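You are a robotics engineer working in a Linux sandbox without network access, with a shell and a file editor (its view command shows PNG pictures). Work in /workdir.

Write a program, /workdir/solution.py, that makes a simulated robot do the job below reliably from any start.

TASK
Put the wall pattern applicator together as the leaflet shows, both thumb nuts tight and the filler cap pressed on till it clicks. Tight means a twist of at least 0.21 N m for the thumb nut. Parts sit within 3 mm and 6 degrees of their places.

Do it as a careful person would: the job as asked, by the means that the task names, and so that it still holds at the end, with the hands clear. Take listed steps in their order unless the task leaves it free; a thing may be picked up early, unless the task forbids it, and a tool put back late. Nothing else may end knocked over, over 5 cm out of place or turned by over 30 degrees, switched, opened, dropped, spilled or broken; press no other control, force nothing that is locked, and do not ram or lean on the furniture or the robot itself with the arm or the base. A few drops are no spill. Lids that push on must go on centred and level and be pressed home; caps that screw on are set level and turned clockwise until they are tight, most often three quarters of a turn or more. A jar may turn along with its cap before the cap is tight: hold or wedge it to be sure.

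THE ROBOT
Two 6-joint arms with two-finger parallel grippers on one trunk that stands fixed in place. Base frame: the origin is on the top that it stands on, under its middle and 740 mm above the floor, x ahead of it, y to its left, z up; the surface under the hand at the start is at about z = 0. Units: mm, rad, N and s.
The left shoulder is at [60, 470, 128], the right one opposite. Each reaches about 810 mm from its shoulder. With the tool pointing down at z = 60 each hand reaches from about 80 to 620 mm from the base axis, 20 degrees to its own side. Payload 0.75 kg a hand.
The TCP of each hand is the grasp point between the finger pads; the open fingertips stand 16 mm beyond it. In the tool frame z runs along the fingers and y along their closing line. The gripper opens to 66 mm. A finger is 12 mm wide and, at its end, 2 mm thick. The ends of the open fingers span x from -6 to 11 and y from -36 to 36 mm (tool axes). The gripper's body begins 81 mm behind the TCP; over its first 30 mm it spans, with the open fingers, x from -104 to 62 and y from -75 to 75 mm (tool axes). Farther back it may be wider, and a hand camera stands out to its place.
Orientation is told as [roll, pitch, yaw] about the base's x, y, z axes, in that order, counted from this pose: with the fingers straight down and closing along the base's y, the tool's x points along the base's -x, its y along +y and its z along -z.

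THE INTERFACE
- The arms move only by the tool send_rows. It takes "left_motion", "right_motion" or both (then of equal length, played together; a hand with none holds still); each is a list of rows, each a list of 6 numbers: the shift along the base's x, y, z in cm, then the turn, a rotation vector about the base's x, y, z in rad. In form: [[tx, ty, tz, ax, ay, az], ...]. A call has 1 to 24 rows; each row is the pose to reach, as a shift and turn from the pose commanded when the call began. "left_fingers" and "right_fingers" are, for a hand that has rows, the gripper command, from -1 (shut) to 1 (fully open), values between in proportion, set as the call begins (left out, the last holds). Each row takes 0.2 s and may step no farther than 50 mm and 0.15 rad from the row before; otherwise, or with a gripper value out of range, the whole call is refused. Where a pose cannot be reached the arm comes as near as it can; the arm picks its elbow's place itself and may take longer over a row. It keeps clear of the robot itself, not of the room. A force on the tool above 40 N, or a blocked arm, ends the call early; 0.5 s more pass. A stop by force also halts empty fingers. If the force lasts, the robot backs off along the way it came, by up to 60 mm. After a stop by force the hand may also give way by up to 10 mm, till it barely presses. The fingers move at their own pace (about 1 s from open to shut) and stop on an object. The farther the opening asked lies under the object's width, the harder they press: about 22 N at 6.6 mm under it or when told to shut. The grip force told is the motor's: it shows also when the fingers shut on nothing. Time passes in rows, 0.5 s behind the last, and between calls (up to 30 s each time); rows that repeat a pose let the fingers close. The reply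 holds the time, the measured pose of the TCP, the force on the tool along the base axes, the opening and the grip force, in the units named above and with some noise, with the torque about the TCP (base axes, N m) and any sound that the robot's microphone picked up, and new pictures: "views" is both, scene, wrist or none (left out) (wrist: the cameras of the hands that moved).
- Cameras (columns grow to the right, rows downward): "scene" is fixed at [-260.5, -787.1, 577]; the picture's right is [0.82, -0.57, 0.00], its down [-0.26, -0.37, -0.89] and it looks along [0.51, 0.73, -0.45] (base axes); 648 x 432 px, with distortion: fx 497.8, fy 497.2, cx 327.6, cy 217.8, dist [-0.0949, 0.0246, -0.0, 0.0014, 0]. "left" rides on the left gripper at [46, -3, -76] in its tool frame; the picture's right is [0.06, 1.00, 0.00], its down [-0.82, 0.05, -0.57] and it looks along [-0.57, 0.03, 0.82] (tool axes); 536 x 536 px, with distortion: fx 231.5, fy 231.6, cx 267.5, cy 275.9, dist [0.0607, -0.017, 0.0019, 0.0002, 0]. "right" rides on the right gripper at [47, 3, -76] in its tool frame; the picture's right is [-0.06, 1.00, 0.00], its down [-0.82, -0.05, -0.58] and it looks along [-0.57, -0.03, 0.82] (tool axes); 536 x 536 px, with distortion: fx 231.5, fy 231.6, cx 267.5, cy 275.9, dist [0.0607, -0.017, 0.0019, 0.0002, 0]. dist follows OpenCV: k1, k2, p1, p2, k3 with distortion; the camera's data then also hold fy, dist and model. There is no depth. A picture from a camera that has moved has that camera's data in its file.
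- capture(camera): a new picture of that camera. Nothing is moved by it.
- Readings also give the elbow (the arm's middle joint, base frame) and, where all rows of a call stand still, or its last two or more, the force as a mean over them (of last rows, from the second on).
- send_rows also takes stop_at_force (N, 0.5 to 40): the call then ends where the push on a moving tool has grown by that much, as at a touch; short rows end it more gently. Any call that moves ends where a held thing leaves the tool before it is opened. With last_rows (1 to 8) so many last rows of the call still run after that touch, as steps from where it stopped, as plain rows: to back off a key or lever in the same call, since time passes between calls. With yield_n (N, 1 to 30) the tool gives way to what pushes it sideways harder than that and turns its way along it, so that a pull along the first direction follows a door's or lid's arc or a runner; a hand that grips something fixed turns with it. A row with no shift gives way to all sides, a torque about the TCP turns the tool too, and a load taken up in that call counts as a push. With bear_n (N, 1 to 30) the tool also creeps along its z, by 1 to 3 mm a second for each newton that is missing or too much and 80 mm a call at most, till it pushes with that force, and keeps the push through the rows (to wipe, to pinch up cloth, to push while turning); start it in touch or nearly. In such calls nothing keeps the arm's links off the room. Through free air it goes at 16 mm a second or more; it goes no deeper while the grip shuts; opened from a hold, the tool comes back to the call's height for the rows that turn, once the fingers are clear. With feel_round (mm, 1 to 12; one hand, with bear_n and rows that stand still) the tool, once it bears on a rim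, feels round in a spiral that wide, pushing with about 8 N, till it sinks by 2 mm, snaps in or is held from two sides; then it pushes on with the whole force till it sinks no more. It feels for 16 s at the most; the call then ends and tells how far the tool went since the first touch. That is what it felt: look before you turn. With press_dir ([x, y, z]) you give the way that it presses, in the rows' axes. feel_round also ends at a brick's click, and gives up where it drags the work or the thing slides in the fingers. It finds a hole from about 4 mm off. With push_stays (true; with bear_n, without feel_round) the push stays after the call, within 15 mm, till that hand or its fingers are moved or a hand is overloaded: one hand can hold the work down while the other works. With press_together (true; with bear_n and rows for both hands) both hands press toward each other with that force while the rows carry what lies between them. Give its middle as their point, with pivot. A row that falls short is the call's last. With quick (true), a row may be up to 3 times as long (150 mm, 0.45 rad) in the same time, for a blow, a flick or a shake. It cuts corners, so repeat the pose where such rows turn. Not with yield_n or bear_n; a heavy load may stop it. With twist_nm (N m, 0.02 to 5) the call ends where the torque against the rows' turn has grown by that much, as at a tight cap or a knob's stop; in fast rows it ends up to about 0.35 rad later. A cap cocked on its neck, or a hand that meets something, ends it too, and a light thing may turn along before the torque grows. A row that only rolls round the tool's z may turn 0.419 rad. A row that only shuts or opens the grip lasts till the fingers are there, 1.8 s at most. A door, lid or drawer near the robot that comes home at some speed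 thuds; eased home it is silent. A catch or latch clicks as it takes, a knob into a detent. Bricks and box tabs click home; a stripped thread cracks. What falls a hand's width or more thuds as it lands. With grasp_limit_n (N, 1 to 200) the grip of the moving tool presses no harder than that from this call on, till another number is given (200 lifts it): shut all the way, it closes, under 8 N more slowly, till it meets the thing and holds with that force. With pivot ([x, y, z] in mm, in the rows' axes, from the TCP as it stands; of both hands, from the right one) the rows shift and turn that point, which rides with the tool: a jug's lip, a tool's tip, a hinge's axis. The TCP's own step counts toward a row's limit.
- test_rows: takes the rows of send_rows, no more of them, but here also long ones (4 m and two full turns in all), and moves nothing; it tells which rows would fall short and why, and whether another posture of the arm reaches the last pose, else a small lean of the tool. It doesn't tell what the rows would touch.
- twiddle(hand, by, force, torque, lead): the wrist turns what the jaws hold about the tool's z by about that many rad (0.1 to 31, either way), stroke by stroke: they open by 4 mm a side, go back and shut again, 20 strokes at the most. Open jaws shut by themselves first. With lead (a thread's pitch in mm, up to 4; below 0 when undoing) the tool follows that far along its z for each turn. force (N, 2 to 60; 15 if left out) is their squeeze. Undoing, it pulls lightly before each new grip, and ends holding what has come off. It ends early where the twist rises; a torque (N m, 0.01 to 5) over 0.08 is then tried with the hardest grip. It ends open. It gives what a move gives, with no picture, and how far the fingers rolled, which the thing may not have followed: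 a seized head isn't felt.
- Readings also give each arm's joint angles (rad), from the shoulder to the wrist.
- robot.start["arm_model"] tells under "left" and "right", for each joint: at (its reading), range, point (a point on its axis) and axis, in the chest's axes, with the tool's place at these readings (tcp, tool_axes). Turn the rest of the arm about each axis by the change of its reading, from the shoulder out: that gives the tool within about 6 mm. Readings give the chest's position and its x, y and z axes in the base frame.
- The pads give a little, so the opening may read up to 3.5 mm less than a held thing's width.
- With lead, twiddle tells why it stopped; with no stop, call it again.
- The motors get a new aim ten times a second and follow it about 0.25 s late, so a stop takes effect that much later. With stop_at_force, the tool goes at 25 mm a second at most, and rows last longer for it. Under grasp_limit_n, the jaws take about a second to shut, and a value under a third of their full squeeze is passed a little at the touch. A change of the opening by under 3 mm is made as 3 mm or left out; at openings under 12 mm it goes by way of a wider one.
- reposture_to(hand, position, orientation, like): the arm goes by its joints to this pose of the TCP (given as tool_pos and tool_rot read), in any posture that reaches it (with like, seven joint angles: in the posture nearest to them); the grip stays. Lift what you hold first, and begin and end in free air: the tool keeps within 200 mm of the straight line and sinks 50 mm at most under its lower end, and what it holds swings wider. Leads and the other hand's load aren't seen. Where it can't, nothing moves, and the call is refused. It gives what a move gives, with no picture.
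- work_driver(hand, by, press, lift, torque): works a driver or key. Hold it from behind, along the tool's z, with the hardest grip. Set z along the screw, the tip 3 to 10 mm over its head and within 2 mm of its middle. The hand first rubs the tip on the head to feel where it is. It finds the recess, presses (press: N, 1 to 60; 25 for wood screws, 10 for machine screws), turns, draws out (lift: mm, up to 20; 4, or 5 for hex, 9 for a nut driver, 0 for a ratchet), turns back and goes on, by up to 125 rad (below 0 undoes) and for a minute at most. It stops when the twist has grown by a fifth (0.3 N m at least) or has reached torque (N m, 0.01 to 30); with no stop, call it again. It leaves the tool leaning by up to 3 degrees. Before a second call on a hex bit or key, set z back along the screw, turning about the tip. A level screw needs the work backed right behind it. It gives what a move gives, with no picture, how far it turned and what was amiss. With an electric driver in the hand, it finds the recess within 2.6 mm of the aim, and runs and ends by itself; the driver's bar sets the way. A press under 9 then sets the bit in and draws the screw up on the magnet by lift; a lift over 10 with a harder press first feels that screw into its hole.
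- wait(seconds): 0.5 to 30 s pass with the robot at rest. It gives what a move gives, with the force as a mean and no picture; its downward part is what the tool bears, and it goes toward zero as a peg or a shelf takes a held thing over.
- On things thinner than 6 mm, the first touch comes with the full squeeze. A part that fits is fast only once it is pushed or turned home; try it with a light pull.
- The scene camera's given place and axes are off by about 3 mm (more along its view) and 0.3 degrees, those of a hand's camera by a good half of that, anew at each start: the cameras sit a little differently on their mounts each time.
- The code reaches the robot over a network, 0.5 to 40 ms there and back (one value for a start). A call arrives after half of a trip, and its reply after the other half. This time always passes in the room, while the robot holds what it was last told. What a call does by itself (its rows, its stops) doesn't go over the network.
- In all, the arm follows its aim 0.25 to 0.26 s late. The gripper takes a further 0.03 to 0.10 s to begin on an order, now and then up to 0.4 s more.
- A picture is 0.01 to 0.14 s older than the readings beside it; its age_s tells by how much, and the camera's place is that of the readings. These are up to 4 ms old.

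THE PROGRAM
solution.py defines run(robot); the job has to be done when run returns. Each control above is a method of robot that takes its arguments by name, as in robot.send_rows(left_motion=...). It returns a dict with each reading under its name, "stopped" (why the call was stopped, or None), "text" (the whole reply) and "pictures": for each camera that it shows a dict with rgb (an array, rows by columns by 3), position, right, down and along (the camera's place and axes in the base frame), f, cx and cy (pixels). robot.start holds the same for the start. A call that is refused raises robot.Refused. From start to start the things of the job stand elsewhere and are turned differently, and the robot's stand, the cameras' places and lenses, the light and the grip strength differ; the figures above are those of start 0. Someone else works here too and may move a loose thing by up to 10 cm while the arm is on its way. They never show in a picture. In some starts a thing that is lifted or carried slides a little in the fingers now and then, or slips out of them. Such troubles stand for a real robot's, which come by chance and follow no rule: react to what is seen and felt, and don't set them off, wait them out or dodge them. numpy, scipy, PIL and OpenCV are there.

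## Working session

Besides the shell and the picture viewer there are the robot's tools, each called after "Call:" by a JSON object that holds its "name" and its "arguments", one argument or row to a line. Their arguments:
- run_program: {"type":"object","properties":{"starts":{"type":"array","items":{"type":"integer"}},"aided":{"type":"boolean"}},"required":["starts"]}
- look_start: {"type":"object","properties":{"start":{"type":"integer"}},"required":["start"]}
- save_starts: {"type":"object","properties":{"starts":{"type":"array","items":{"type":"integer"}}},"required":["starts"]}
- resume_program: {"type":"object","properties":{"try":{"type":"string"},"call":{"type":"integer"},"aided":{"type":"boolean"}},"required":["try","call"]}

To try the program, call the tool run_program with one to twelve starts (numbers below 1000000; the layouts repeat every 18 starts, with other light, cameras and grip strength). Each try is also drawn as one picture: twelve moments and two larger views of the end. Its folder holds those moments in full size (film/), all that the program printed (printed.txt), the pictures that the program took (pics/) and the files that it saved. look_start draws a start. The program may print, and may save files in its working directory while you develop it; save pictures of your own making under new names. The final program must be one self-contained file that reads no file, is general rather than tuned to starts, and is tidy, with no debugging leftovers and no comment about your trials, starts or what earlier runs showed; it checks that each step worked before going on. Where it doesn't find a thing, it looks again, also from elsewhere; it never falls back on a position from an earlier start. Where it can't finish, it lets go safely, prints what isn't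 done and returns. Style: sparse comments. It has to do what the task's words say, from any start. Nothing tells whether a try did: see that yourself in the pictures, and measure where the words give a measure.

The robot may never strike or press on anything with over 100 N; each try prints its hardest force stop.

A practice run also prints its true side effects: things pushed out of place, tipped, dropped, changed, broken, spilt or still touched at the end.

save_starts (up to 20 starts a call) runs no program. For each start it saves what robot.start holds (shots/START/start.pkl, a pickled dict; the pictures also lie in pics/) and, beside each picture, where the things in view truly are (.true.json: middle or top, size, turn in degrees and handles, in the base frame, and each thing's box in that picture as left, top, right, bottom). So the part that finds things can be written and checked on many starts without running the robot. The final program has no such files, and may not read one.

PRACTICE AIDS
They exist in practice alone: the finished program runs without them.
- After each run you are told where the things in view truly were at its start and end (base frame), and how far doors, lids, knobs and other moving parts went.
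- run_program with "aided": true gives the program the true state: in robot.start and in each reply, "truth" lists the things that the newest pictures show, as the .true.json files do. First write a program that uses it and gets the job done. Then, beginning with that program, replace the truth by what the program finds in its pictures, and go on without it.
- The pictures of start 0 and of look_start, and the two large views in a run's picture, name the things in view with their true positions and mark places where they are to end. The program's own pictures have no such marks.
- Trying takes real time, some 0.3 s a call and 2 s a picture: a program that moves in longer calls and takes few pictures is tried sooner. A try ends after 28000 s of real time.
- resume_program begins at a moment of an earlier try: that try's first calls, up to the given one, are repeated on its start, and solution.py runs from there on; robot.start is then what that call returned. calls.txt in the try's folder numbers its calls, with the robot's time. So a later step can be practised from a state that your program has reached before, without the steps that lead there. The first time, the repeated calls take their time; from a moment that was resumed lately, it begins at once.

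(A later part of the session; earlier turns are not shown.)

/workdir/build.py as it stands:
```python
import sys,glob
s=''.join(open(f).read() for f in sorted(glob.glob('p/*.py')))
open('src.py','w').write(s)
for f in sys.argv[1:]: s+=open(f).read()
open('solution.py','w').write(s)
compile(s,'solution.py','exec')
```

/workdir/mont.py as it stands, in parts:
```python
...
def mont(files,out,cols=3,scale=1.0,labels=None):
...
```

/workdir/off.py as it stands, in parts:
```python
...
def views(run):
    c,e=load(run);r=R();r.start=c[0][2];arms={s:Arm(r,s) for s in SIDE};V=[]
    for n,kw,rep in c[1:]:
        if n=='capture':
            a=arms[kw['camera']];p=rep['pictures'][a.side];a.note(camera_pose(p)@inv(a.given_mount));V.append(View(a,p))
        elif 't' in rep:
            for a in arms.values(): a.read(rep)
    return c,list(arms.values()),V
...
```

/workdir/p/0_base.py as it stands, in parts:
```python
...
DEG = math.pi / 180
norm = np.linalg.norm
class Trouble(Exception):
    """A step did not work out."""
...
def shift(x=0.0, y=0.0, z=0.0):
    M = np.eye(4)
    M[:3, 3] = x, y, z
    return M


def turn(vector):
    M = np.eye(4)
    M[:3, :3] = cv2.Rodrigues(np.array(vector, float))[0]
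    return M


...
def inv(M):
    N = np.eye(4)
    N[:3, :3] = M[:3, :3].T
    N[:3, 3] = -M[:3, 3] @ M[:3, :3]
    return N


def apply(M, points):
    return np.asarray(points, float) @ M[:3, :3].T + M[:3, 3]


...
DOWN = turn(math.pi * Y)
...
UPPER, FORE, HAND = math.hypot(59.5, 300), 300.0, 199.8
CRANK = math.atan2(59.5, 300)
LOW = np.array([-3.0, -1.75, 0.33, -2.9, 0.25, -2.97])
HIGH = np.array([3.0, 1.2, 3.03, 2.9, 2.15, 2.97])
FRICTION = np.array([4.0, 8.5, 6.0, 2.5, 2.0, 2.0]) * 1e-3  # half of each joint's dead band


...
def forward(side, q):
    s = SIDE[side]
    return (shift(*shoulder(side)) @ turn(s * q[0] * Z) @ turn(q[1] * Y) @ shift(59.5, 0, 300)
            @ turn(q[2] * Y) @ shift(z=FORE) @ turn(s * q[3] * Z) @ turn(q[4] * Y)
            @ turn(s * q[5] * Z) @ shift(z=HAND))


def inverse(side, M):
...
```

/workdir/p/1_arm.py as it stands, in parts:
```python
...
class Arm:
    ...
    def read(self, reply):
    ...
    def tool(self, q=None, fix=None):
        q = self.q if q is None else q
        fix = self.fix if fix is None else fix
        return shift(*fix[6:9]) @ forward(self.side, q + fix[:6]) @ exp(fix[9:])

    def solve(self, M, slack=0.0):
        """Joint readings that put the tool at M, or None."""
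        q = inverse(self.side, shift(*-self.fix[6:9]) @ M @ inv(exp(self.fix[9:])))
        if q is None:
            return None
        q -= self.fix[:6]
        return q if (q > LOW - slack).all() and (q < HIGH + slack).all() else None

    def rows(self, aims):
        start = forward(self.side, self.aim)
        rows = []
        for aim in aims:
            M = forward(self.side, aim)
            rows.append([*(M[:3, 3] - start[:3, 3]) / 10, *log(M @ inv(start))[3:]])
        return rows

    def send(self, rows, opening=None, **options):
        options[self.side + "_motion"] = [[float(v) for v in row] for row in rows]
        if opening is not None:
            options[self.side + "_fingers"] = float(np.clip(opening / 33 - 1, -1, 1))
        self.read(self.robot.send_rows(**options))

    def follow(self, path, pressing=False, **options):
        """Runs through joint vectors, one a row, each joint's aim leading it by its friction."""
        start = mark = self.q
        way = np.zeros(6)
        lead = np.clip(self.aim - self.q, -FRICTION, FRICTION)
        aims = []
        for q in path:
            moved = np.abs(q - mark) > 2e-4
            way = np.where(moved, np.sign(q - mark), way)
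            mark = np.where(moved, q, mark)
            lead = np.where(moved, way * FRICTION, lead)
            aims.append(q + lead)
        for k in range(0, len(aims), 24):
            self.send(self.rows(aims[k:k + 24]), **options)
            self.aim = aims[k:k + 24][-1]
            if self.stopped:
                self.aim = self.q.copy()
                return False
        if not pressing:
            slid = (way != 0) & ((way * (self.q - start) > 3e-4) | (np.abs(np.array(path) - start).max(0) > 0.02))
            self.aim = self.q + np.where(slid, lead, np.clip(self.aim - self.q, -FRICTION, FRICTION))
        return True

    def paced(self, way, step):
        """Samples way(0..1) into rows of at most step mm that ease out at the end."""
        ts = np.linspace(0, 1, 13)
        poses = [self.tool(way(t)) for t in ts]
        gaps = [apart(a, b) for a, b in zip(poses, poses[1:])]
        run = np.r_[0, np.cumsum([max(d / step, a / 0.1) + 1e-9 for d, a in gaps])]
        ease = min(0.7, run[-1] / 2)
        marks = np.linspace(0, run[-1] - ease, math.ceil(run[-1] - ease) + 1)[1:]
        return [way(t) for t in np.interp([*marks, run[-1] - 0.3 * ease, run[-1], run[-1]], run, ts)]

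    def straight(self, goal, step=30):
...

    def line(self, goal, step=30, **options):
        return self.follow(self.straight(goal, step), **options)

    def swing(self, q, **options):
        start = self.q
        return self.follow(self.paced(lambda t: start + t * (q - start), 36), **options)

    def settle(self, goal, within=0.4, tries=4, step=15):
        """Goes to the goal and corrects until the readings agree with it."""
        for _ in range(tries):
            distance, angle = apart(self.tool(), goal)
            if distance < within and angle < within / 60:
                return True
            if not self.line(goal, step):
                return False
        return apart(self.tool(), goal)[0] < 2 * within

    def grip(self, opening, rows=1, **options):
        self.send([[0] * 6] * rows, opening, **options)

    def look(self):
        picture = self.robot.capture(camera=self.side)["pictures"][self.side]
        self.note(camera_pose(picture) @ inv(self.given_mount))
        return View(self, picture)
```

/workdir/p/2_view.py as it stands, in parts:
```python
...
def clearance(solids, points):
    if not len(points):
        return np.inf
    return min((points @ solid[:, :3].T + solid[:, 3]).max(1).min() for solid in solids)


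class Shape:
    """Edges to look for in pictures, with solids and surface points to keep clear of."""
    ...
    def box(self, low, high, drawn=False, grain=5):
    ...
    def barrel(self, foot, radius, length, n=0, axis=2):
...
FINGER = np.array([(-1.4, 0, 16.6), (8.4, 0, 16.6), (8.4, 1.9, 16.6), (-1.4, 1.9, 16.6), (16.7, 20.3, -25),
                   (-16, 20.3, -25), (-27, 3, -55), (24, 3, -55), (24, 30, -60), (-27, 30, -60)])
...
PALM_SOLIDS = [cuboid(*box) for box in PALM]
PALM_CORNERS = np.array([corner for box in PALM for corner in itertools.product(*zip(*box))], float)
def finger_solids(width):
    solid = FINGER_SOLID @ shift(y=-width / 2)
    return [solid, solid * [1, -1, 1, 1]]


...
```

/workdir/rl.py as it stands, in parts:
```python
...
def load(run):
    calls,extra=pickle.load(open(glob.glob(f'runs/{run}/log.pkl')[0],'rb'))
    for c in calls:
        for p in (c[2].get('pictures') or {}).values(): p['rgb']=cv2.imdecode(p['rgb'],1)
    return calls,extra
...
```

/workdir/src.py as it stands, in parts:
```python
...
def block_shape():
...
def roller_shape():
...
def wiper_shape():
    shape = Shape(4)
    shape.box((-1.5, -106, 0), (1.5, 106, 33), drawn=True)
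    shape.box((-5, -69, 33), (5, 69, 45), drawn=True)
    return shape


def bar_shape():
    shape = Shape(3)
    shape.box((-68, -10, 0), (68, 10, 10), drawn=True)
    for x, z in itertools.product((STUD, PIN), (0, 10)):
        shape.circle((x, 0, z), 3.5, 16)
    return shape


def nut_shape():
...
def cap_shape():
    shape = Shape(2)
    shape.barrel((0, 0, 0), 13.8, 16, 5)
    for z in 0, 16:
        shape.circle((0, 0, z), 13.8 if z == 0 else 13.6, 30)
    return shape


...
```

```bash
cd /workdir && cat dev0.py dev_a.py dev_b.py rl.py off.py t1.py z.py mont.py
```

```text
import pickle
np.set_printoptions(precision=2, suppress=True, linewidth=170)
class Tap:
    """records every call"""
    def __init__(s, robot):
        s.r = robot; s.start = robot.start; s.Refused = robot.Refused; s.calls = [('start', {}, s.strip(robot.start))]
    def strip(s, d):
        d = dict(d)
        if d.get('pictures'): d['pictures'] = {k: {**v, 'rgb': cv2.imencode('.png', v['rgb'])[1]} for k, v in d['pictures'].items()}
        return d
    def __getattr__(s, name):
        def f(**kw):
            r = getattr(s.r, name)(**kw); s.calls.append((name, kw, s.strip(r))); return r
        return f
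    def save(s, extra=None): pickle.dump((s.calls, extra), open('log.pkl', 'wb'))
def heading(arm, point):
    d = np.asarray(point)[:2] - shoulder(arm.side)[:2]
    return math.atan2(d[1], d[0])
def outward(azimuth, tilt=0., lean=0., spin=0.):
    return turn(azimuth * Z) @ turn(-tilt * Y) @ turn(lean * X) @ turn(spin * Z) @ DOWN
def polar(arm, az, r, z, tilt=0.):
    a = SIDE[arm.side] * az * DEG
    return placed(outward(a, tilt * DEG), shoulder(arm.side) * [1, 1, 0] + [r * math.cos(a), r * math.sin(a), z])
def run(robot):
    robot = Tap(robot); arms = [Arm(robot, s) for s in SIDE]; rng = np.random.default_rng(1); out = []
    F = [np.array(t['centre']) * [1, 1, 0] + [-72, 0, 56] for t in robot.start['truth'] if t['name'] == 'applicator frame'][0]
    try:
        for a in arms: a.swing(a.solve(polar(a, -25, 210, 300)))
        for a in arms:
            for az, r, t in [(10, 230, 0), (70, 230, 0), (72, 400, 0), (72, 450, 25), (36, 450, 25), (36, 400, 0), (0, 400, 0), (0, 450, 25)]:
                a.swing(a.solve(polar(a, az, r, 300, t))); a.look()
            for tilt, lean, spin, dist in [(10, 0, 0, 330), (15, -18, -50, 250), (0, 10, -100, 240), (35, 0, -20, 260), (15, 18, 50, 250), (0, -10, 100, 240), (20, 0, 150, 240)]:
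                for more in range(0, 50, 5):
                    R = outward(heading(a, F), (tilt + more) * DEG, lean * DEG, spin * DEG)
                    M = placed(R, F - R[:3, :3] @ (a.mount[:3, 3] + dist * np.array([-.15, 0, .99])))
                    q = a.solve(M)
                    if q is not None: break
                a.swing(q); a.look()
            if a.side == 'right':
                M0 = polar(a, 40, 450, 150, 10); a.swing(a.solve(M0))
                for k in range(10):
                    M = shift(*rng.normal(size=3) * [1, 3, 15][k % 3]) @ M0; e = []
                    for i in range(3):
                        a.line(M, 15); e.append((a.q - a.solve(M), log(inv(M) @ a.tool())))
                    a.grip(None, 4); e.append((a.q - a.solve(M), log(inv(M) @ a.tool()))); out.append(e)
            a.swing(a.solve(polar(a, -25, 210, 300)))
    finally: robot.save(out)
def nudge(a,goal,model):
    C=forward(a.side,a.aim);t=goal-a.tool()[:3,3]
    def pred(t):
        aim=inverse(a.side,shift(*t)@C);return aim,np.clip(a.q,aim-FRICTION,aim+FRICTION)
    if model:
        for i in range(30): t=t+.6*(goal-a.tool(pred(t)[1])[:3,3])
    aim,q=pred(t)
    a.send([[*t/10*.8,0,0,0],[*t/10,0,0,0]])
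    a.aim=a.q+np.clip(aim-a.q,-FRICTION,FRICTION)
def run(robot):
    robot = Tap(robot); a = Arm(robot, 'right'); l=Arm(robot,'left'); rng = np.random.default_rng(1); out=[]
    try:
      l.swing(l.solve(polar(l, -25, 210, 300)))
      for M0 in (polar(a, 40, 450, 150, 10),polar(a, 60, 600, 150, 25),polar(a, 20, 250, 150, 0)):
        for k in range(8):
            if k%2==0: a.swing(a.solve(shift(z=30)@M0))
            M = shift(*rng.normal(size=3) * 2) @ M0; e = []
            if k%2==0: a.line(M, 15)
            e.append(log(M@inv(a.tool())));e[-1][:3]=a.tool()[:3,3]-M[:3,3]
            for i in range(6):
                nudge(a,M[:3,3],k>=4); e.append(log(M@inv(a.tool())));e[-1][:3]=a.tool()[:3,3]-M[:3,3]
            out.append(e)
    finally: robot.save(out)
import pickle,cv2,numpy as np,glob
from mont import mont
np.set_printoptions(precision=2,suppress=True,linewidth=190)
def load(run):
    calls,extra=pickle.load(open(glob.glob(f'runs/{run}/log.pkl')[0],'rb'))
    for c in calls:
        for p in (c[2].get('pictures') or {}).values(): p['rgb']=cv2.imdecode(p['rgb'],1)
    return calls,extra
def pictures(calls): return [(i,c[1]['camera'],c[2]['pictures'][c[1]['camera']]) for i,c in enumerate(calls) if c[0]=='capture']
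from rl import *
import src
from src import *
import time
class R: pass
def views(run):
    c,e=load(run);r=R();r.start=c[0][2];arms={s:Arm(r,s) for s in SIDE};V=[]
    for n,kw,rep in c[1:]:
        if n=='capture':
            a=arms[kw['camera']];p=rep['pictures'][a.side];a.note(camera_pose(p)@inv(a.given_mount));V.append(View(a,p))
        elif 't' in rep:
            for a in arms.values(): a.read(rep)
    return c,list(arms.values()),V
def draw(v,items,sc=2,crop=None,rows=330,blinds=(),free=False):
    im=cv2.resize(v.rgb[:,:,::-1],None,fx=sc,fy=sc,interpolation=cv2.INTER_CUBIC);uv=np.array([[268,200]])
    if free:
        m=cv2.resize(v.free.astype('u1'),None,fx=sc,fy=sc,interpolation=0);im[cv2.morphologyEx(m,cv2.MORPH_GRADIENT,np.ones((2,2)))>0]=(255,255,0)
    for sh,M in items:
        _,p,_=trace(v,sh,M,blinds);uv=p if len(p) else uv
        for q in p: cv2.circle(im,tuple(np.round(((q+.5)*sc-.5)*16).astype(int)),12,(0,0,255),-1,cv2.LINE_AA,4)
    if crop:
        c=(np.median(uv,0)*sc).astype(int).clip(crop,int(536*sc)-crop);return im[c[1]-crop:c[1]+crop,c[0]-crop:c[0]+crop]
    return im[:int(rows*sc)]
from off import *
import sys
c,arms,V=views(sys.argv[1]);t=time.time()
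S=[V[:8],V[15:23]];K=[V[8:15],V[23:30]]
for a,s in zip(arms,S): find_mount(a,s);print(log(inv(a.given_mount)@a.mount)*[1,1,1,1e3,1e3,1e3])
for v in V: v.update()
F=frame_outline(S[0]+S[1]);print(log(F),time.time()-t)
G=[F@turn(k*math.pi/2*Z)@shift(-26) for k in range(4)]
for a,k in zip(arms,K):
    for i,v in enumerate(k):
        v.update();M=sight_frame(v,G,len(a.sightings)<3)
        if M is not None:
            F=calibrate(arms,M if len(G)>1 else F);G=[F]
        print(a.side,i,M is not None and log(M),log(F)[[0,1,5]],round(time.time()-t,1))
for v in V: v.update()
for v in S[0]+S[1]:
    M=sight_frame(v,G,False) if v.shows(apply(F,FRAME.points)).mean()>.4 else None
    if M is not None: print(log(inv(F)@M)*[1,1,1,1e3,1e3,1e3])
F=calibrate(arms,F);print(log(F),[a.fix*np.r_[[1e3]*6,[1]*6,[1e3]*3] for a in arms],time.time()-t)
for v in V: v.update()
print(np.array([log(inv(F)@v.pose@inv(l))*[1,1,1,1e3,1e3,1e3] for a in arms for q,l,w in a.sightings for v in V if v.q is q]).std(0))
mont([draw(v,[(FRAME,F)],1.3,rows=450,free=True) for v in (V[8],V[10],V[25])],'v/a.png',3)
from logs import *
import sys
def zoom(run,items,out='v/a.png',cols=3,sz=520,gam=.6):
    P=pics(run) if isinstance(run,str) else run;ims=[]
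    for i,u,v,r in items:
        im=(255*(P[i][1]['rgb'][:,:,::-1]/255)**gam).astype('u1');im=cv2.getRectSubPix(im,(2*r,2*r),(u,v));ims.append(cv2.resize(im,(sz,sz),interpolation=cv2.INTER_CUBIC))
    if out: mont(ims,out,cols)
    return ims
import sys,cv2,numpy as np
def mont(files,out,cols=3,scale=1.0,labels=None):
    ims=[cv2.imread(f) if isinstance(f,str) else f for f in files]
    h=max(i.shape[0] for i in ims); w=max(i.shape[1] for i in ims)
    rows=(len(ims)+cols-1)//cols
    M=np.zeros((rows*h,cols*w,3),np.uint8)
    for k,i in enumerate(ims):
        i=i.copy()
        lab=labels[k] if labels else (files[k][-28:] if isinstance(files[k],str) else str(k))
        cv2.putText(i,lab,(3,14),0,0.45,(0,255,255),1)
        M[(k//cols)*h:(k//cols)*h+i.shape[0],(k%cols)*w:(k%cols)*w+i.shape[1]]=i
    if scale!=1: M=cv2.resize(M,None,fx=scale,fy=scale,interpolation=cv2.INTER_AREA if scale<1 else cv2.INTER_CUBIC)
    cv2.imwrite(out,M)
if __name__=='__main__':
    mont(sys.argv[4:],sys.argv[1],int(sys.argv[2]),float(sys.argv[3]))
```

View /workdir/start0/pics/000_scene.png

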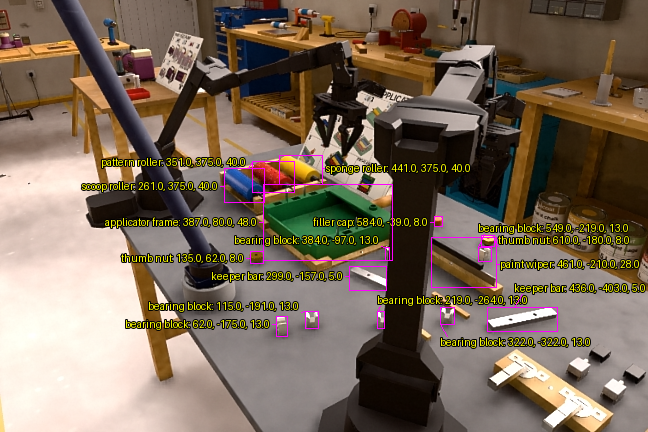

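```bash
cd /workdir && cat > t2.py <<'E'
from off import *
c,arms,V=views('007_start0')
mont([v.rgb[:400,:,::-1].copy() for v in V[:8]+V[15:23]],'v/a.png',4,0.9)
for t in c[0][2]['truth']: print(t)
E
python3 t2.py; ls shots/0 shots/0/pics
```

```text
{'name': 'bearing block', 'centre': [219.0, -264.0, 13.0], 'size': [14.0, 20.0, 26.0], 'yaw': 48.0, 'tilt': 0, 'foot_top_z': [0.0, 26.0]}
{'name': 'bearing block', 'centre': [549.0, -219.0, 13.0], 'size': [14.0, 20.0, 26.0], 'yaw': -92.0, 'tilt': 0, 'foot_top_z': [0.0, 26.0]}
{'name': 'bearing block', 'centre': [115.0, -191.0, 13.0], 'size': [14.0, 20.0, 26.0], 'yaw': -117.0, 'tilt': 0, 'foot_top_z': [0.0, 26.0]}
{'name': 'bearing block', 'centre': [62.0, -175.0, 13.0], 'size': [14.0, 20.0, 26.0], 'yaw': -22.0, 'tilt': 0, 'foot_top_z': [0.0, 26.0]}
{'name': 'bearing block', 'centre': [322.0, -322.0, 13.0], 'size': [14.0, 20.0, 26.0], 'yaw': -143.0, 'tilt': 0, 'foot_top_z': [0.0, 26.0]}
{'name': 'bearing block', 'centre': [384.0, -97.0, 13.0], 'size': [14.0, 20.0, 26.0], 'yaw': -116.0, 'tilt': 0, 'foot_top_z': [0.0, 26.0]}
{'name': 'pattern roller', 'centre': [351.0, 375.0, 40.0], 'size': [232.0, 50.0, 50.0], 'yaw': -90.0, 'tilt': 9, 'foot_top_z': [11.0, 69.0]}
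{'name': 'sponge roller', 'centre': [441.0, 375.0, 40.0], 'size': [232.0, 50.0, 50.0], 'yaw': -90.0, 'tilt': 9, 'foot_top_z': [11.0, 69.0]}
{'name': 'scoop roller', 'centre': [261.0, 375.0, 40.0], 'size': [232.0, 50.0, 50.0], 'yaw': -90.0, 'tilt': 9, 'foot_top_z': [11.0, 69.0]}
{'name': 'keeper bar', 'centre': [436.0, -403.0, 5.0], 'size': [20.0, 136.0, 10.0], 'yaw': 70.0, 'tilt': 0, 'foot_top_z': [0.0, 10.0]}
{'name': 'keeper bar', 'centre': [299.0, -157.0, 5.0], 'size': [20.0, 136.0, 10.0], 'yaw': -165.0, 'tilt': 0, 'foot_top_z': [0.0, 10.0]}
{'name': 'paint wiper', 'centre': [461.0, -210.0, 28.0], 'size': [212.0, 12.0, 45.0], 'yaw': -90.0, 'tilt': 2, 'foot_top_z': [5.0, 50.0]}
{'name': 'thumb nut', 'centre': [610.0, -180.0, 8.0], 'size': [28.0, 28.0, 16.0], 'yaw': 58.0, 'tilt': 0, 'foot_top_z': [0.0, 16.0]}
{'name': 'thumb nut', 'centre': [135.0, 62.0, 8.0], 'size': [28.0, 28.0, 16.0], 'yaw': 88.0, 'tilt': 0, 'foot_top_z': [0.0, 16.0]}
{'name': 'filler cap', 'centre': [584.0, -39.0, 8.0], 'size': [28.0, 28.0, 16.0], 'yaw': -50.0, 'tilt': 0, 'foot_top_z': [0.0, 16.0]}
{'name': 'applicator frame', 'centre': [387.0, 80.0, 48.0], 'size': [236.0, 320.0, 84.0], 'yaw': -90.0, 'tilt': 0, 'foot_top_z': [6.0, 90.0]}
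shots/0:
pics
start.pkl

shots/0/pics:
000_left.json
000_left.png
000_left.true.json
000_right.json
000_right.png
000_right.true.json
000_scene.json
000_scene.png
000_scene.true.json
```

View /workdir/v/a.png

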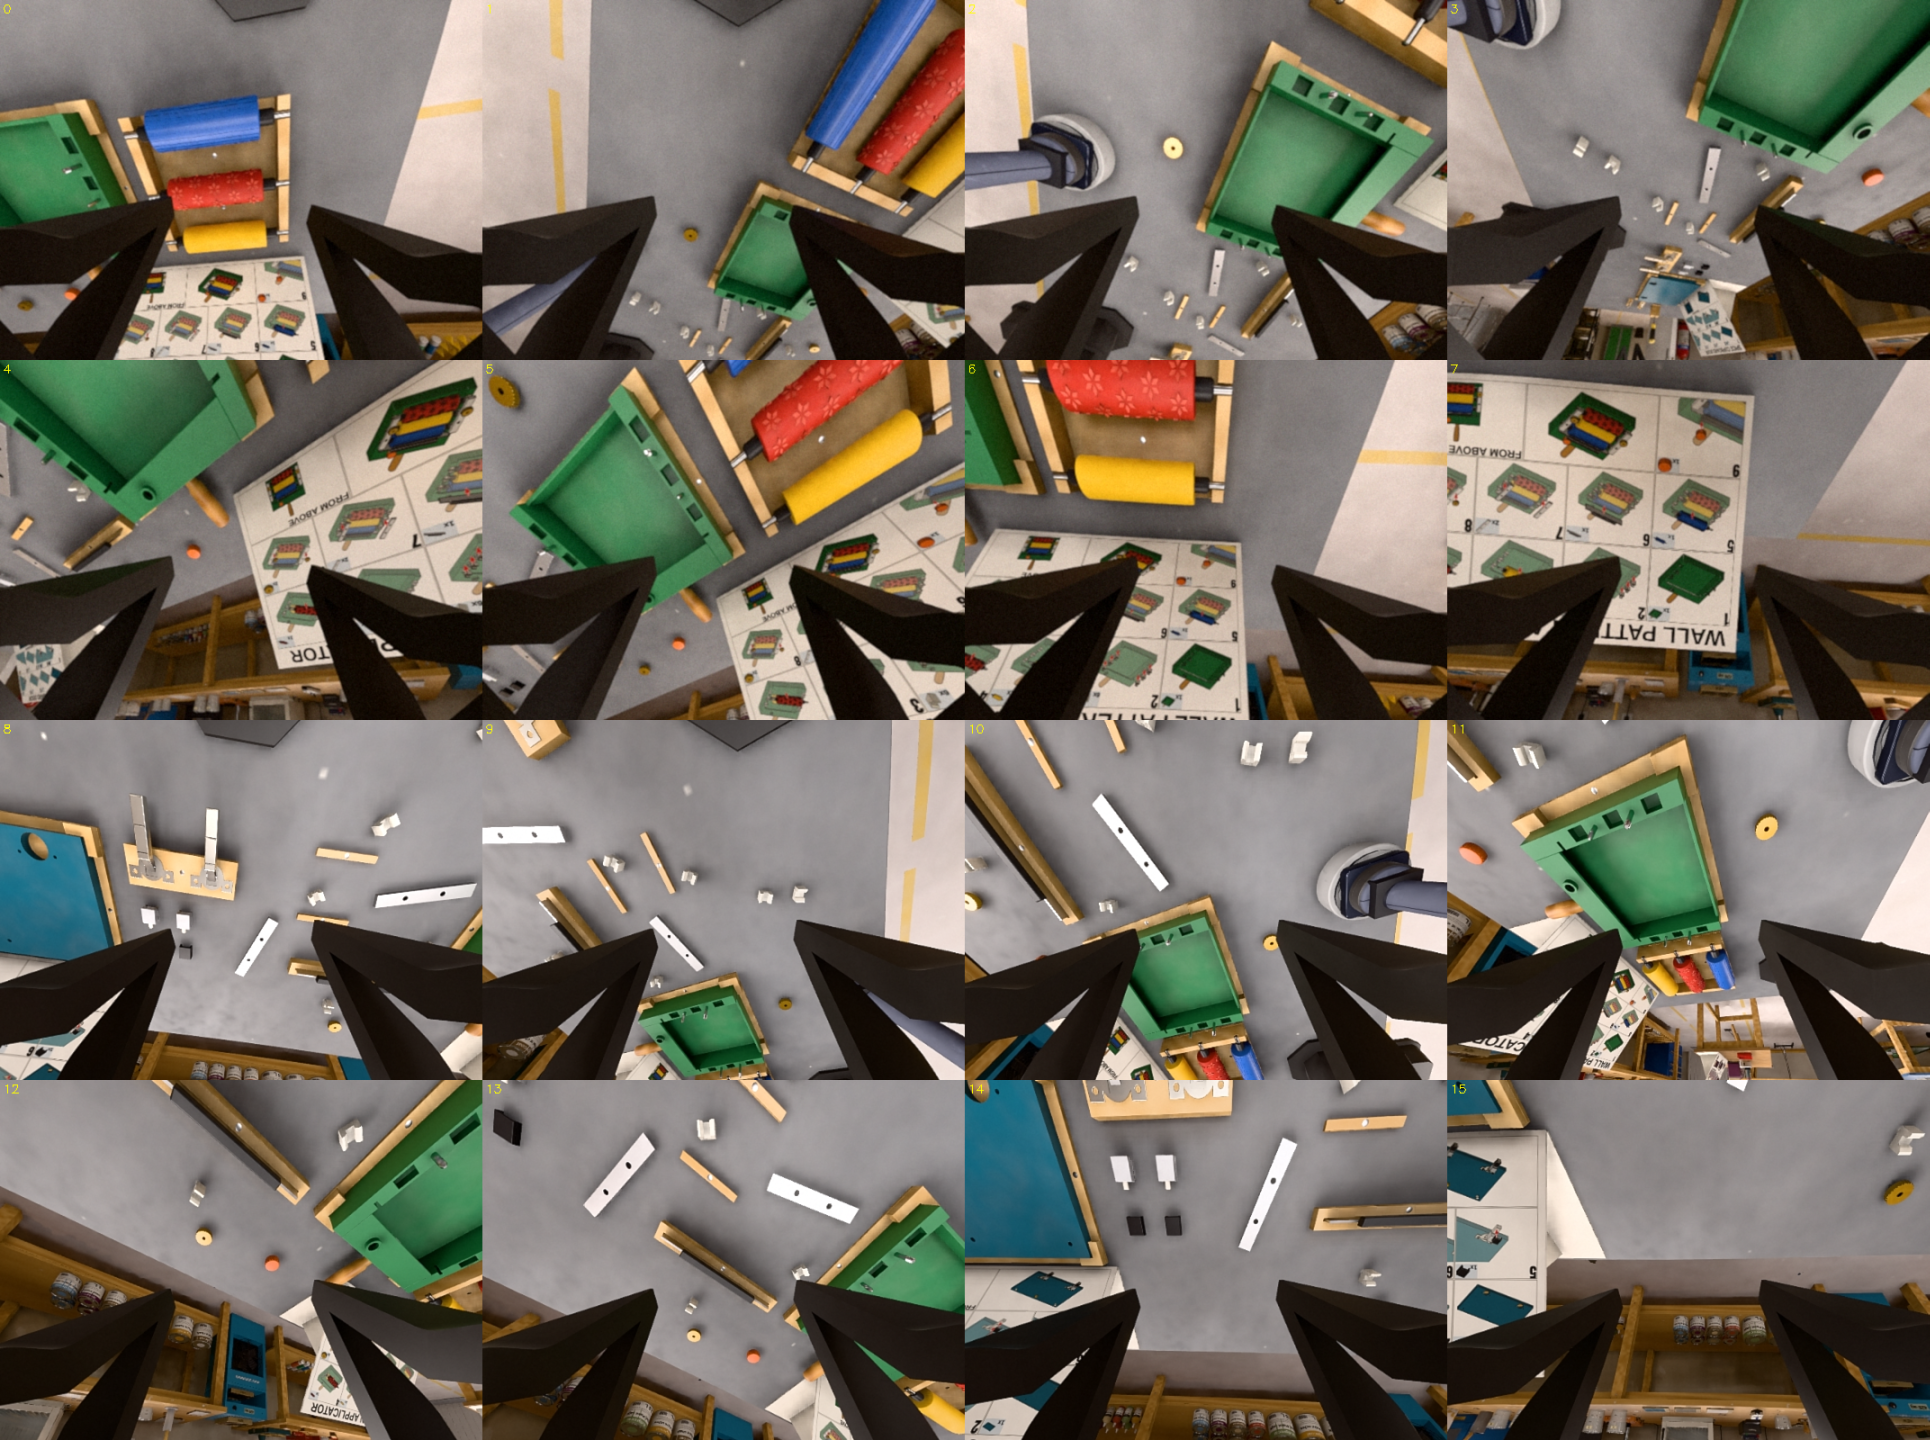

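```bash
cd /workdir && cat > t2.py <<'E'
from rl import *
for run in ['008_start0','009_start0']:
    try: c,e=load(run)
    except Exception as ex: print(ex);continue
    print(run,len(c)); print(c[3][2]['text']); print(c[3][2].keys())
    k=0
    for n,kw,r in c:
        if 'reach' in r.get('text','') and k<1: print(r['text']);k+=1
E
python3 t2.py; ls runs/010_start0; head -5 runs/010_start0/calls.txt; cat dev_h.py | head -30
```

```text
008_start0 137
t: 4.2
left_tool_pos: [347.6, 57.5, 225.7]
left_tool_rot: [0.019, 0.014, -0.007]
left_contact_force: [-0.9, 0.8, -0.4]
left_moment: [0.0, -0.03, 0.02]
left_gripper_width: 66.0
left_gripper_force: 0.0
left_joint angles: [0.962, 0.607, 0.0, 0.677, 0.002, 1.883, 0.953]
left_elbow: [186.0, 289.9, 339.9]
right_tool_pos: [406.2, -182.2, 142.0]
right_tool_rot: [0.007, -0.159, 0.712]
right_contact_force: [-3.6, -2.6, -0.7]
right_moment: [-0.02, -0.04, -0.04]
right_gripper_width: 66.0
right_gripper_force: 0.1
right_joint angles: [0.688, 0.229, 0.0, 1.567, 0.012, 1.185, -0.028]
right_elbow: [157.0, -389.9, 406.9]
right joints allow a turn about the tool's z of: [2.967, -2.967]
chest position: [-0.0, -0.1, 128.1]
chest axes: [[1.0, 0.0, 0.0], [0.0, 1.0, 0.0], [0.0, 0.0, 1.0]]
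dict_keys(['stopped', 'text', 't', 'left_tool_pos', 'left_tool_rot', 'left_contact_force', 'left_moment', 'left_gripper_width', 'left_gripper_force', 'left_joint angles', 'left_elbow', 'right_tool_pos', 'right_tool_rot', 'right_contact_force', 'right_moment', 'right_gripper_width', 'right_gripper_force', 'right_joint angles', 'right_elbow', "right joints allow a turn about the tool's z of", 'chest position', 'chest axes', 'pictures'])
009_start0 88
t: 6.0
left_tool_pos: [347.6, 57.5, 225.8]
left_tool_rot: [0.019, 0.014, -0.007]
left_contact_force: [-0.8, 0.8, -0.4]
left_moment: [0.0, -0.03, 0.02]
left_gripper_width: 66.0
left_gripper_force: 0.0
left_joint angles: [0.962, 0.607, 0.0, 0.675, 0.002, 1.883, 0.953]
left_elbow: [186.0, 289.9, 339.9]
right_tool_pos: [405.5, -179.1, 151.7]
right_tool_rot: [0.0, -0.178, 0.698]
right_contact_force: [-1.5, -1.0, -1.4]
right_moment: [0.03, -0.01, -0.02]
right_gripper_width: 66.0
right_gripper_force: 0.0
right_joint angles: [0.7, 0.216, 0.0, 1.555, 0.0, 1.192, 0.0]
right_elbow: [154.0, -390.9, 407.9]
right joints allow a turn about the tool's z of: [2.967, -2.967]
chest position: [-0.0, -0.1, 128.1]
chest axes: [[1.0, 0.0, 0.0], [0.0, 1.0, 0.0], [0.0, 0.0, 1.0]]
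dict_keys(['stopped', 'text', 't', 'left_tool_pos', 'left_tool_rot', 'left_contact_force', 'left_moment', 'left_gripper_width', 'left_gripper_force', 'left_joint angles', 'left_elbow', 'right_tool_pos', 'right_tool_rot', 'right_contact_force', 'right_moment', 'right_gripper_width', 'right_gripper_force', 'right_joint angles', 'right_elbow', "right joints allow a turn about the tool's z of", 'chest position', 'chest axes', 'truth', 'pictures'])
t: 52.3
left_tool_pos: [348.7, 59.1, 226.4]
left_tool_rot: [0.022, 0.014, -0.004]
left_contact_force: [-1.1, 1.8, 0.7]
left_moment: [-0.08, -0.01, -0.03]
left_gripper_width: 65.3
left_gripper_force: 0.2
left_joint angles: [0.958, 0.607, 0.0, 0.674, -0.002, 1.887, 0.953]
left_elbow: [185.9, 290.1, 341.1]
right_tool_pos: [387.5, -16.0, 149.0]
right_tool_rot: [-0.002, -0.355, 0.953]
right_contact_force: [-2.7, -6.1, -1.3]
right_moment: [0.29, 0.02, 0.11]
right_gripper_width: 66.0
right_gripper_force: 0.0
right_joint angles: [0.946, 0.483, 0.0, 1.189, 0.0, 1.117, -0.007]
right_elbow: [172.1, -314.0, 366.0]
right hand out of reach, approached as far as the arm can: row 5 (row 5: the arm would meet the other arm; short by 7.0 mm and 0.017 rad)
right joints allow a turn about the tool's z of: [2.967, -2.967]
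chest position: [-0.0, -0.1, 128.1]
chest axes: [[1.0, 0.0, 0.0], [0.0, 1.0, 0.0], [0.0, 0.0, 1.0]]
calls.txt
film
film.png
log.pkl
pics
printed.txt
solution.py
1 4.6 s send_rows
2 7.1 s send_rows
3 8.6 s send_rows
4 9.5 s send_rows
5 10.4 s send_rows
def heading(arm, point):
    d = np.asarray(point)[:2] - shoulder(arm.side)[:2]
    return math.atan2(d[1], d[0])
def outward(azimuth, tilt=0., lean=0., spin=0.):
    return turn(azimuth * Z) @ turn(-tilt * Y) @ turn(lean * X) @ turn(spin * Z) @ DOWN
def polar(arm, az, r, z, tilt=0.):
    a = SIDE[arm.side] * az * DEG
    return placed(outward(a, tilt * DEG), shoulder(arm.side) * [1, 1, 0] + [r * math.cos(a), r * math.sin(a), z])
```

```bash
cd /workdir && python3 - <<'E'
import re
s=open('p/0_base.py').read()
s=s.replace('''FRICTION = np.array([4.0, 8.5, 6.0, 2.5, 2.0, 2.0]) * 1e-3  # half of each joint's dead band
''','')
s+='''

def friction(q):
    """Half of each joint's dead band; it grows with the reach."""
    reach = UPPER * math.sin(q[1] + CRANK) + FORE * math.sin(q[1] + q[2])
    return np.array([5.5, 1 + 0.02 * max(reach, 200), 2.8 + 0.014 * max(reach, 200), 2.5, 2.0, 2.0]) * 1e-3
'''
open('p/0_base.py','w').write(s)
s=open('p/1_arm.py').read()
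a=s.index('    def send(');b=s.index('    def paced(')
s=s[:a]+'''    def send(self, rows, opening=None, **options):
        options[self.side + "_motion"] = [[float(v) for v in row] for row in rows]
        if opening is not None:
            options[self.side + "_fingers"] = float(np.clip(opening / 33 - 1, -1, 1))
        self.read(self.robot.send_rows(**options))
        if self.stopped or "out of reach" in self.text:
            self.aim = self.q.copy()
            raise Trouble(self.stopped or "the arm fell short")

    def slacken(self):
        band = friction(self.q)
        self.aim = self.q + np.clip(self.aim - self.q, -band, band)

    def follow(self, path, **options):
        """Runs through joint vectors, one a row, each joint's aim leading it by its friction."""
        self.slacken()
        start = mark = self.q
        way, lead, aims = np.zeros(6), self.aim - self.q, []
        for q in path:
            moving = np.abs(q - mark) > 2e-4
            way = np.where(moving, np.sign(q - mark), way)
            mark = np.where(moving, q, mark)
            lead = np.where(moving, way * friction(q), lead)
            aims.append(q + lead)
        for k in range(0, len(aims), 24):
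            self.send(self.rows(aims[k:k + 24]), **options)
            self.aim = aims[k:k + 24][-1]
        slid = (way * (self.q - start) > 3e-4) | (np.abs(np.array(path) - start).max(0) > 0.02)
        self.aim = np.where(slid, self.q + lead, self.aim)
        self.slacken()

'''+s[b:]
a=s.index('    def line(');b=s.index('    def grip(')
s=s[:a]+'''    def line(self, goal, step=30, **options):
        self.follow(self.straight(goal, step), **options)

    def swing(self, q, **options):
        start = self.q
        self.follow(self.paced(lambda t: start + t * (q - start), 36), **options)

    def nudge(self, move):
        """Shifts the tool by a few mm without turning its aim."""
        band, aimed = friction(self.q), forward(self.side, self.aim)
        goal, step = self.tool()[:3, 3] + move, np.array(move, float)
        for _ in range(30):
            aim = inverse(self.side, shift(*step) @ aimed)
            if aim is None:
                raise Trouble("out of reach")
            sent, step = step, step + 0.6 * (goal - self.tool(np.clip(self.q, aim - band, aim + band))[:3, 3])
        n = 2 + int(norm(move) / 5)
        self.send([[*sent / 10 * min(1, (k + 1.6) / n), 0, 0, 0] for k in range(n)])
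        self.aim = aim

    def settle(self, point, at=(0, 0, 0), within=0.3, tries=5):
        """Brings the tool's own point at to the point, sideways most exactly."""
        for k in range(tries + 1):
            miss = point - apply(self.tool(), at)
            if norm(miss * [1, 1, 0.4]) < within or k == tries:
                return miss
            self.nudge(miss * (0.9 if k == 0 else 0.75))
            self.slacken()

'''+s[b:]
open('p/1_arm.py','w').write(s)
E
cat > p/5_plan.py <<'E'


# ---------------------------------------------------------------- parts and ways to hold them

Kind = namedtuple("Kind", "name shape twins holds entry loose")
Hold = namedtuple("Hold", "pose width cost")


def holds(centre, width, spins, reach, tilts=range(-50, 51, 10), leans=(0,), ahead=2.0, cost=0.0):
    """Tool poses in a part's frame; the fingertips pass the centre by reach."""
    return [Hold(shift(*centre) @ turn(lean * DEG * Y) @ turn((spin + flip) * DEG * Z) @ DOWN @ turn(tilt * DEG * Y)
                 @ shift(-ahead, 0, reach - 16.6), width, cost + (tilt / 30) ** 2 + (lean / 30) ** 2)
            for lean in leans for spin in spins for flip in (0, 180) for tilt in tilts]


HALVES = [np.eye(4), turn(math.pi * Z)]
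ROUND = [turn(a * DEG * Z) for a in range(0, 360, 30)]
BLOCK = Kind("bearing block", block_shape(), HALVES, holds((0, 0, 13), 14, [0], 3), 12, 3)
ROLLER = Kind("roller", roller_shape(), HALVES, holds((0, 0, 0), 50, [90], 3, leans=(-20, -10, 0, 10, 20)), 14, 4)
WIPER = Kind("wiper", wiper_shape(), HALVES, holds((0, 0, 39), 10, [90], 5), 20, 1)
BAR = Kind("keeper bar", bar_shape(), HALVES, holds((0, 0, 7), 20, [0], 5), 20, 1)
NUT = Kind("thumb nut", nut_shape(), ROUND, holds((0, 0, 10), 28, range(0, 180, 15), 6, ahead=0), 10, 1)
CAP = Kind("filler cap", cap_shape(), ROUND, holds((0, 0, 10), 28, range(0, 180, 15), 5), 8, 1)


class Part:
    def __init__(self, kind, pose):
        self.kind, self.shape, self.pose = kind, kind.shape, pose
        self.seat = None


def surroundings():
    """The leaflet that leans beyond the frame's handle, and the jig, in the frame's axes."""
    shape = Shape(1)
    for k in range(9):
        shape.box((215 + 22 * k, 22, 0), (237 + 22 * k, 458, 30 * k + 35), grain=20)
    shape.box((-100, -130, 0), (152, 130, 24), grain=8)
    return shape


def trunk():
    shape = Shape(1)
    shape.barrel((0, 0, 0), 52, 40)
    shape.barrel((-10, 0, 0), 45, 400)
    return shape


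SURROUNDINGS, TRUNK = surroundings(), trunk()
FINGER_POINTS = np.array([FINGER[a] + t * (FINGER[b] - FINGER[a]) for t in np.linspace(0, 1, 9)
                          for a, b in ((0, 1), (2, 3), (2, 4), (3, 5), (0, 6), (1, 7))])


def room(tool, opening, things):
    """The hand's least distance from the table and from the things."""
    fingers = FINGER_POINTS + opening / 2 * Y
    points = apply(tool, np.r_[fingers, fingers * [1, -1, 1]])
    palm = apply(tool, PALM_CORNERS)
    least = min(points[:, 2].min(), palm[:, 2].min())
    solids = finger_solids(opening) + PALM_SOLIDS
    for shape, M in things:
        cloud = apply(inv(tool) @ M, shape.cloud)
        cloud = cloud[(np.abs(cloud[:, :2]) < 125).all(1) & (cloud[:, 2] < 36)]
        if len(cloud):
            least = min(least, clearance(solids, cloud), clearance(shape.solids, apply(inv(M), points)))
    return least


def strain(arm, tool):
    """How awkward it is for the arm to work at this pose; None where it cannot."""
    low, high = arm.solve(tool, -0.04), arm.solve(shift(z=30) @ tool, -0.02)
    if low is None or high is None:
        return None
    margin = np.minimum(low - LOW, HIGH - low)
    return (0.12 / (margin + 0.05)).clip(0.25).sum() - 1.5 + (low[5] / 2.5) ** 2 + max(0, 1.0 - low[2]) * 2


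def passable(tool, opening, things, least):
    return all(room(shift(z=z) @ tool, opening, things) > least for z in (0, 12, 30))
E
python3 build.py && python3 -c "import src"
```

```text
(no output)
```

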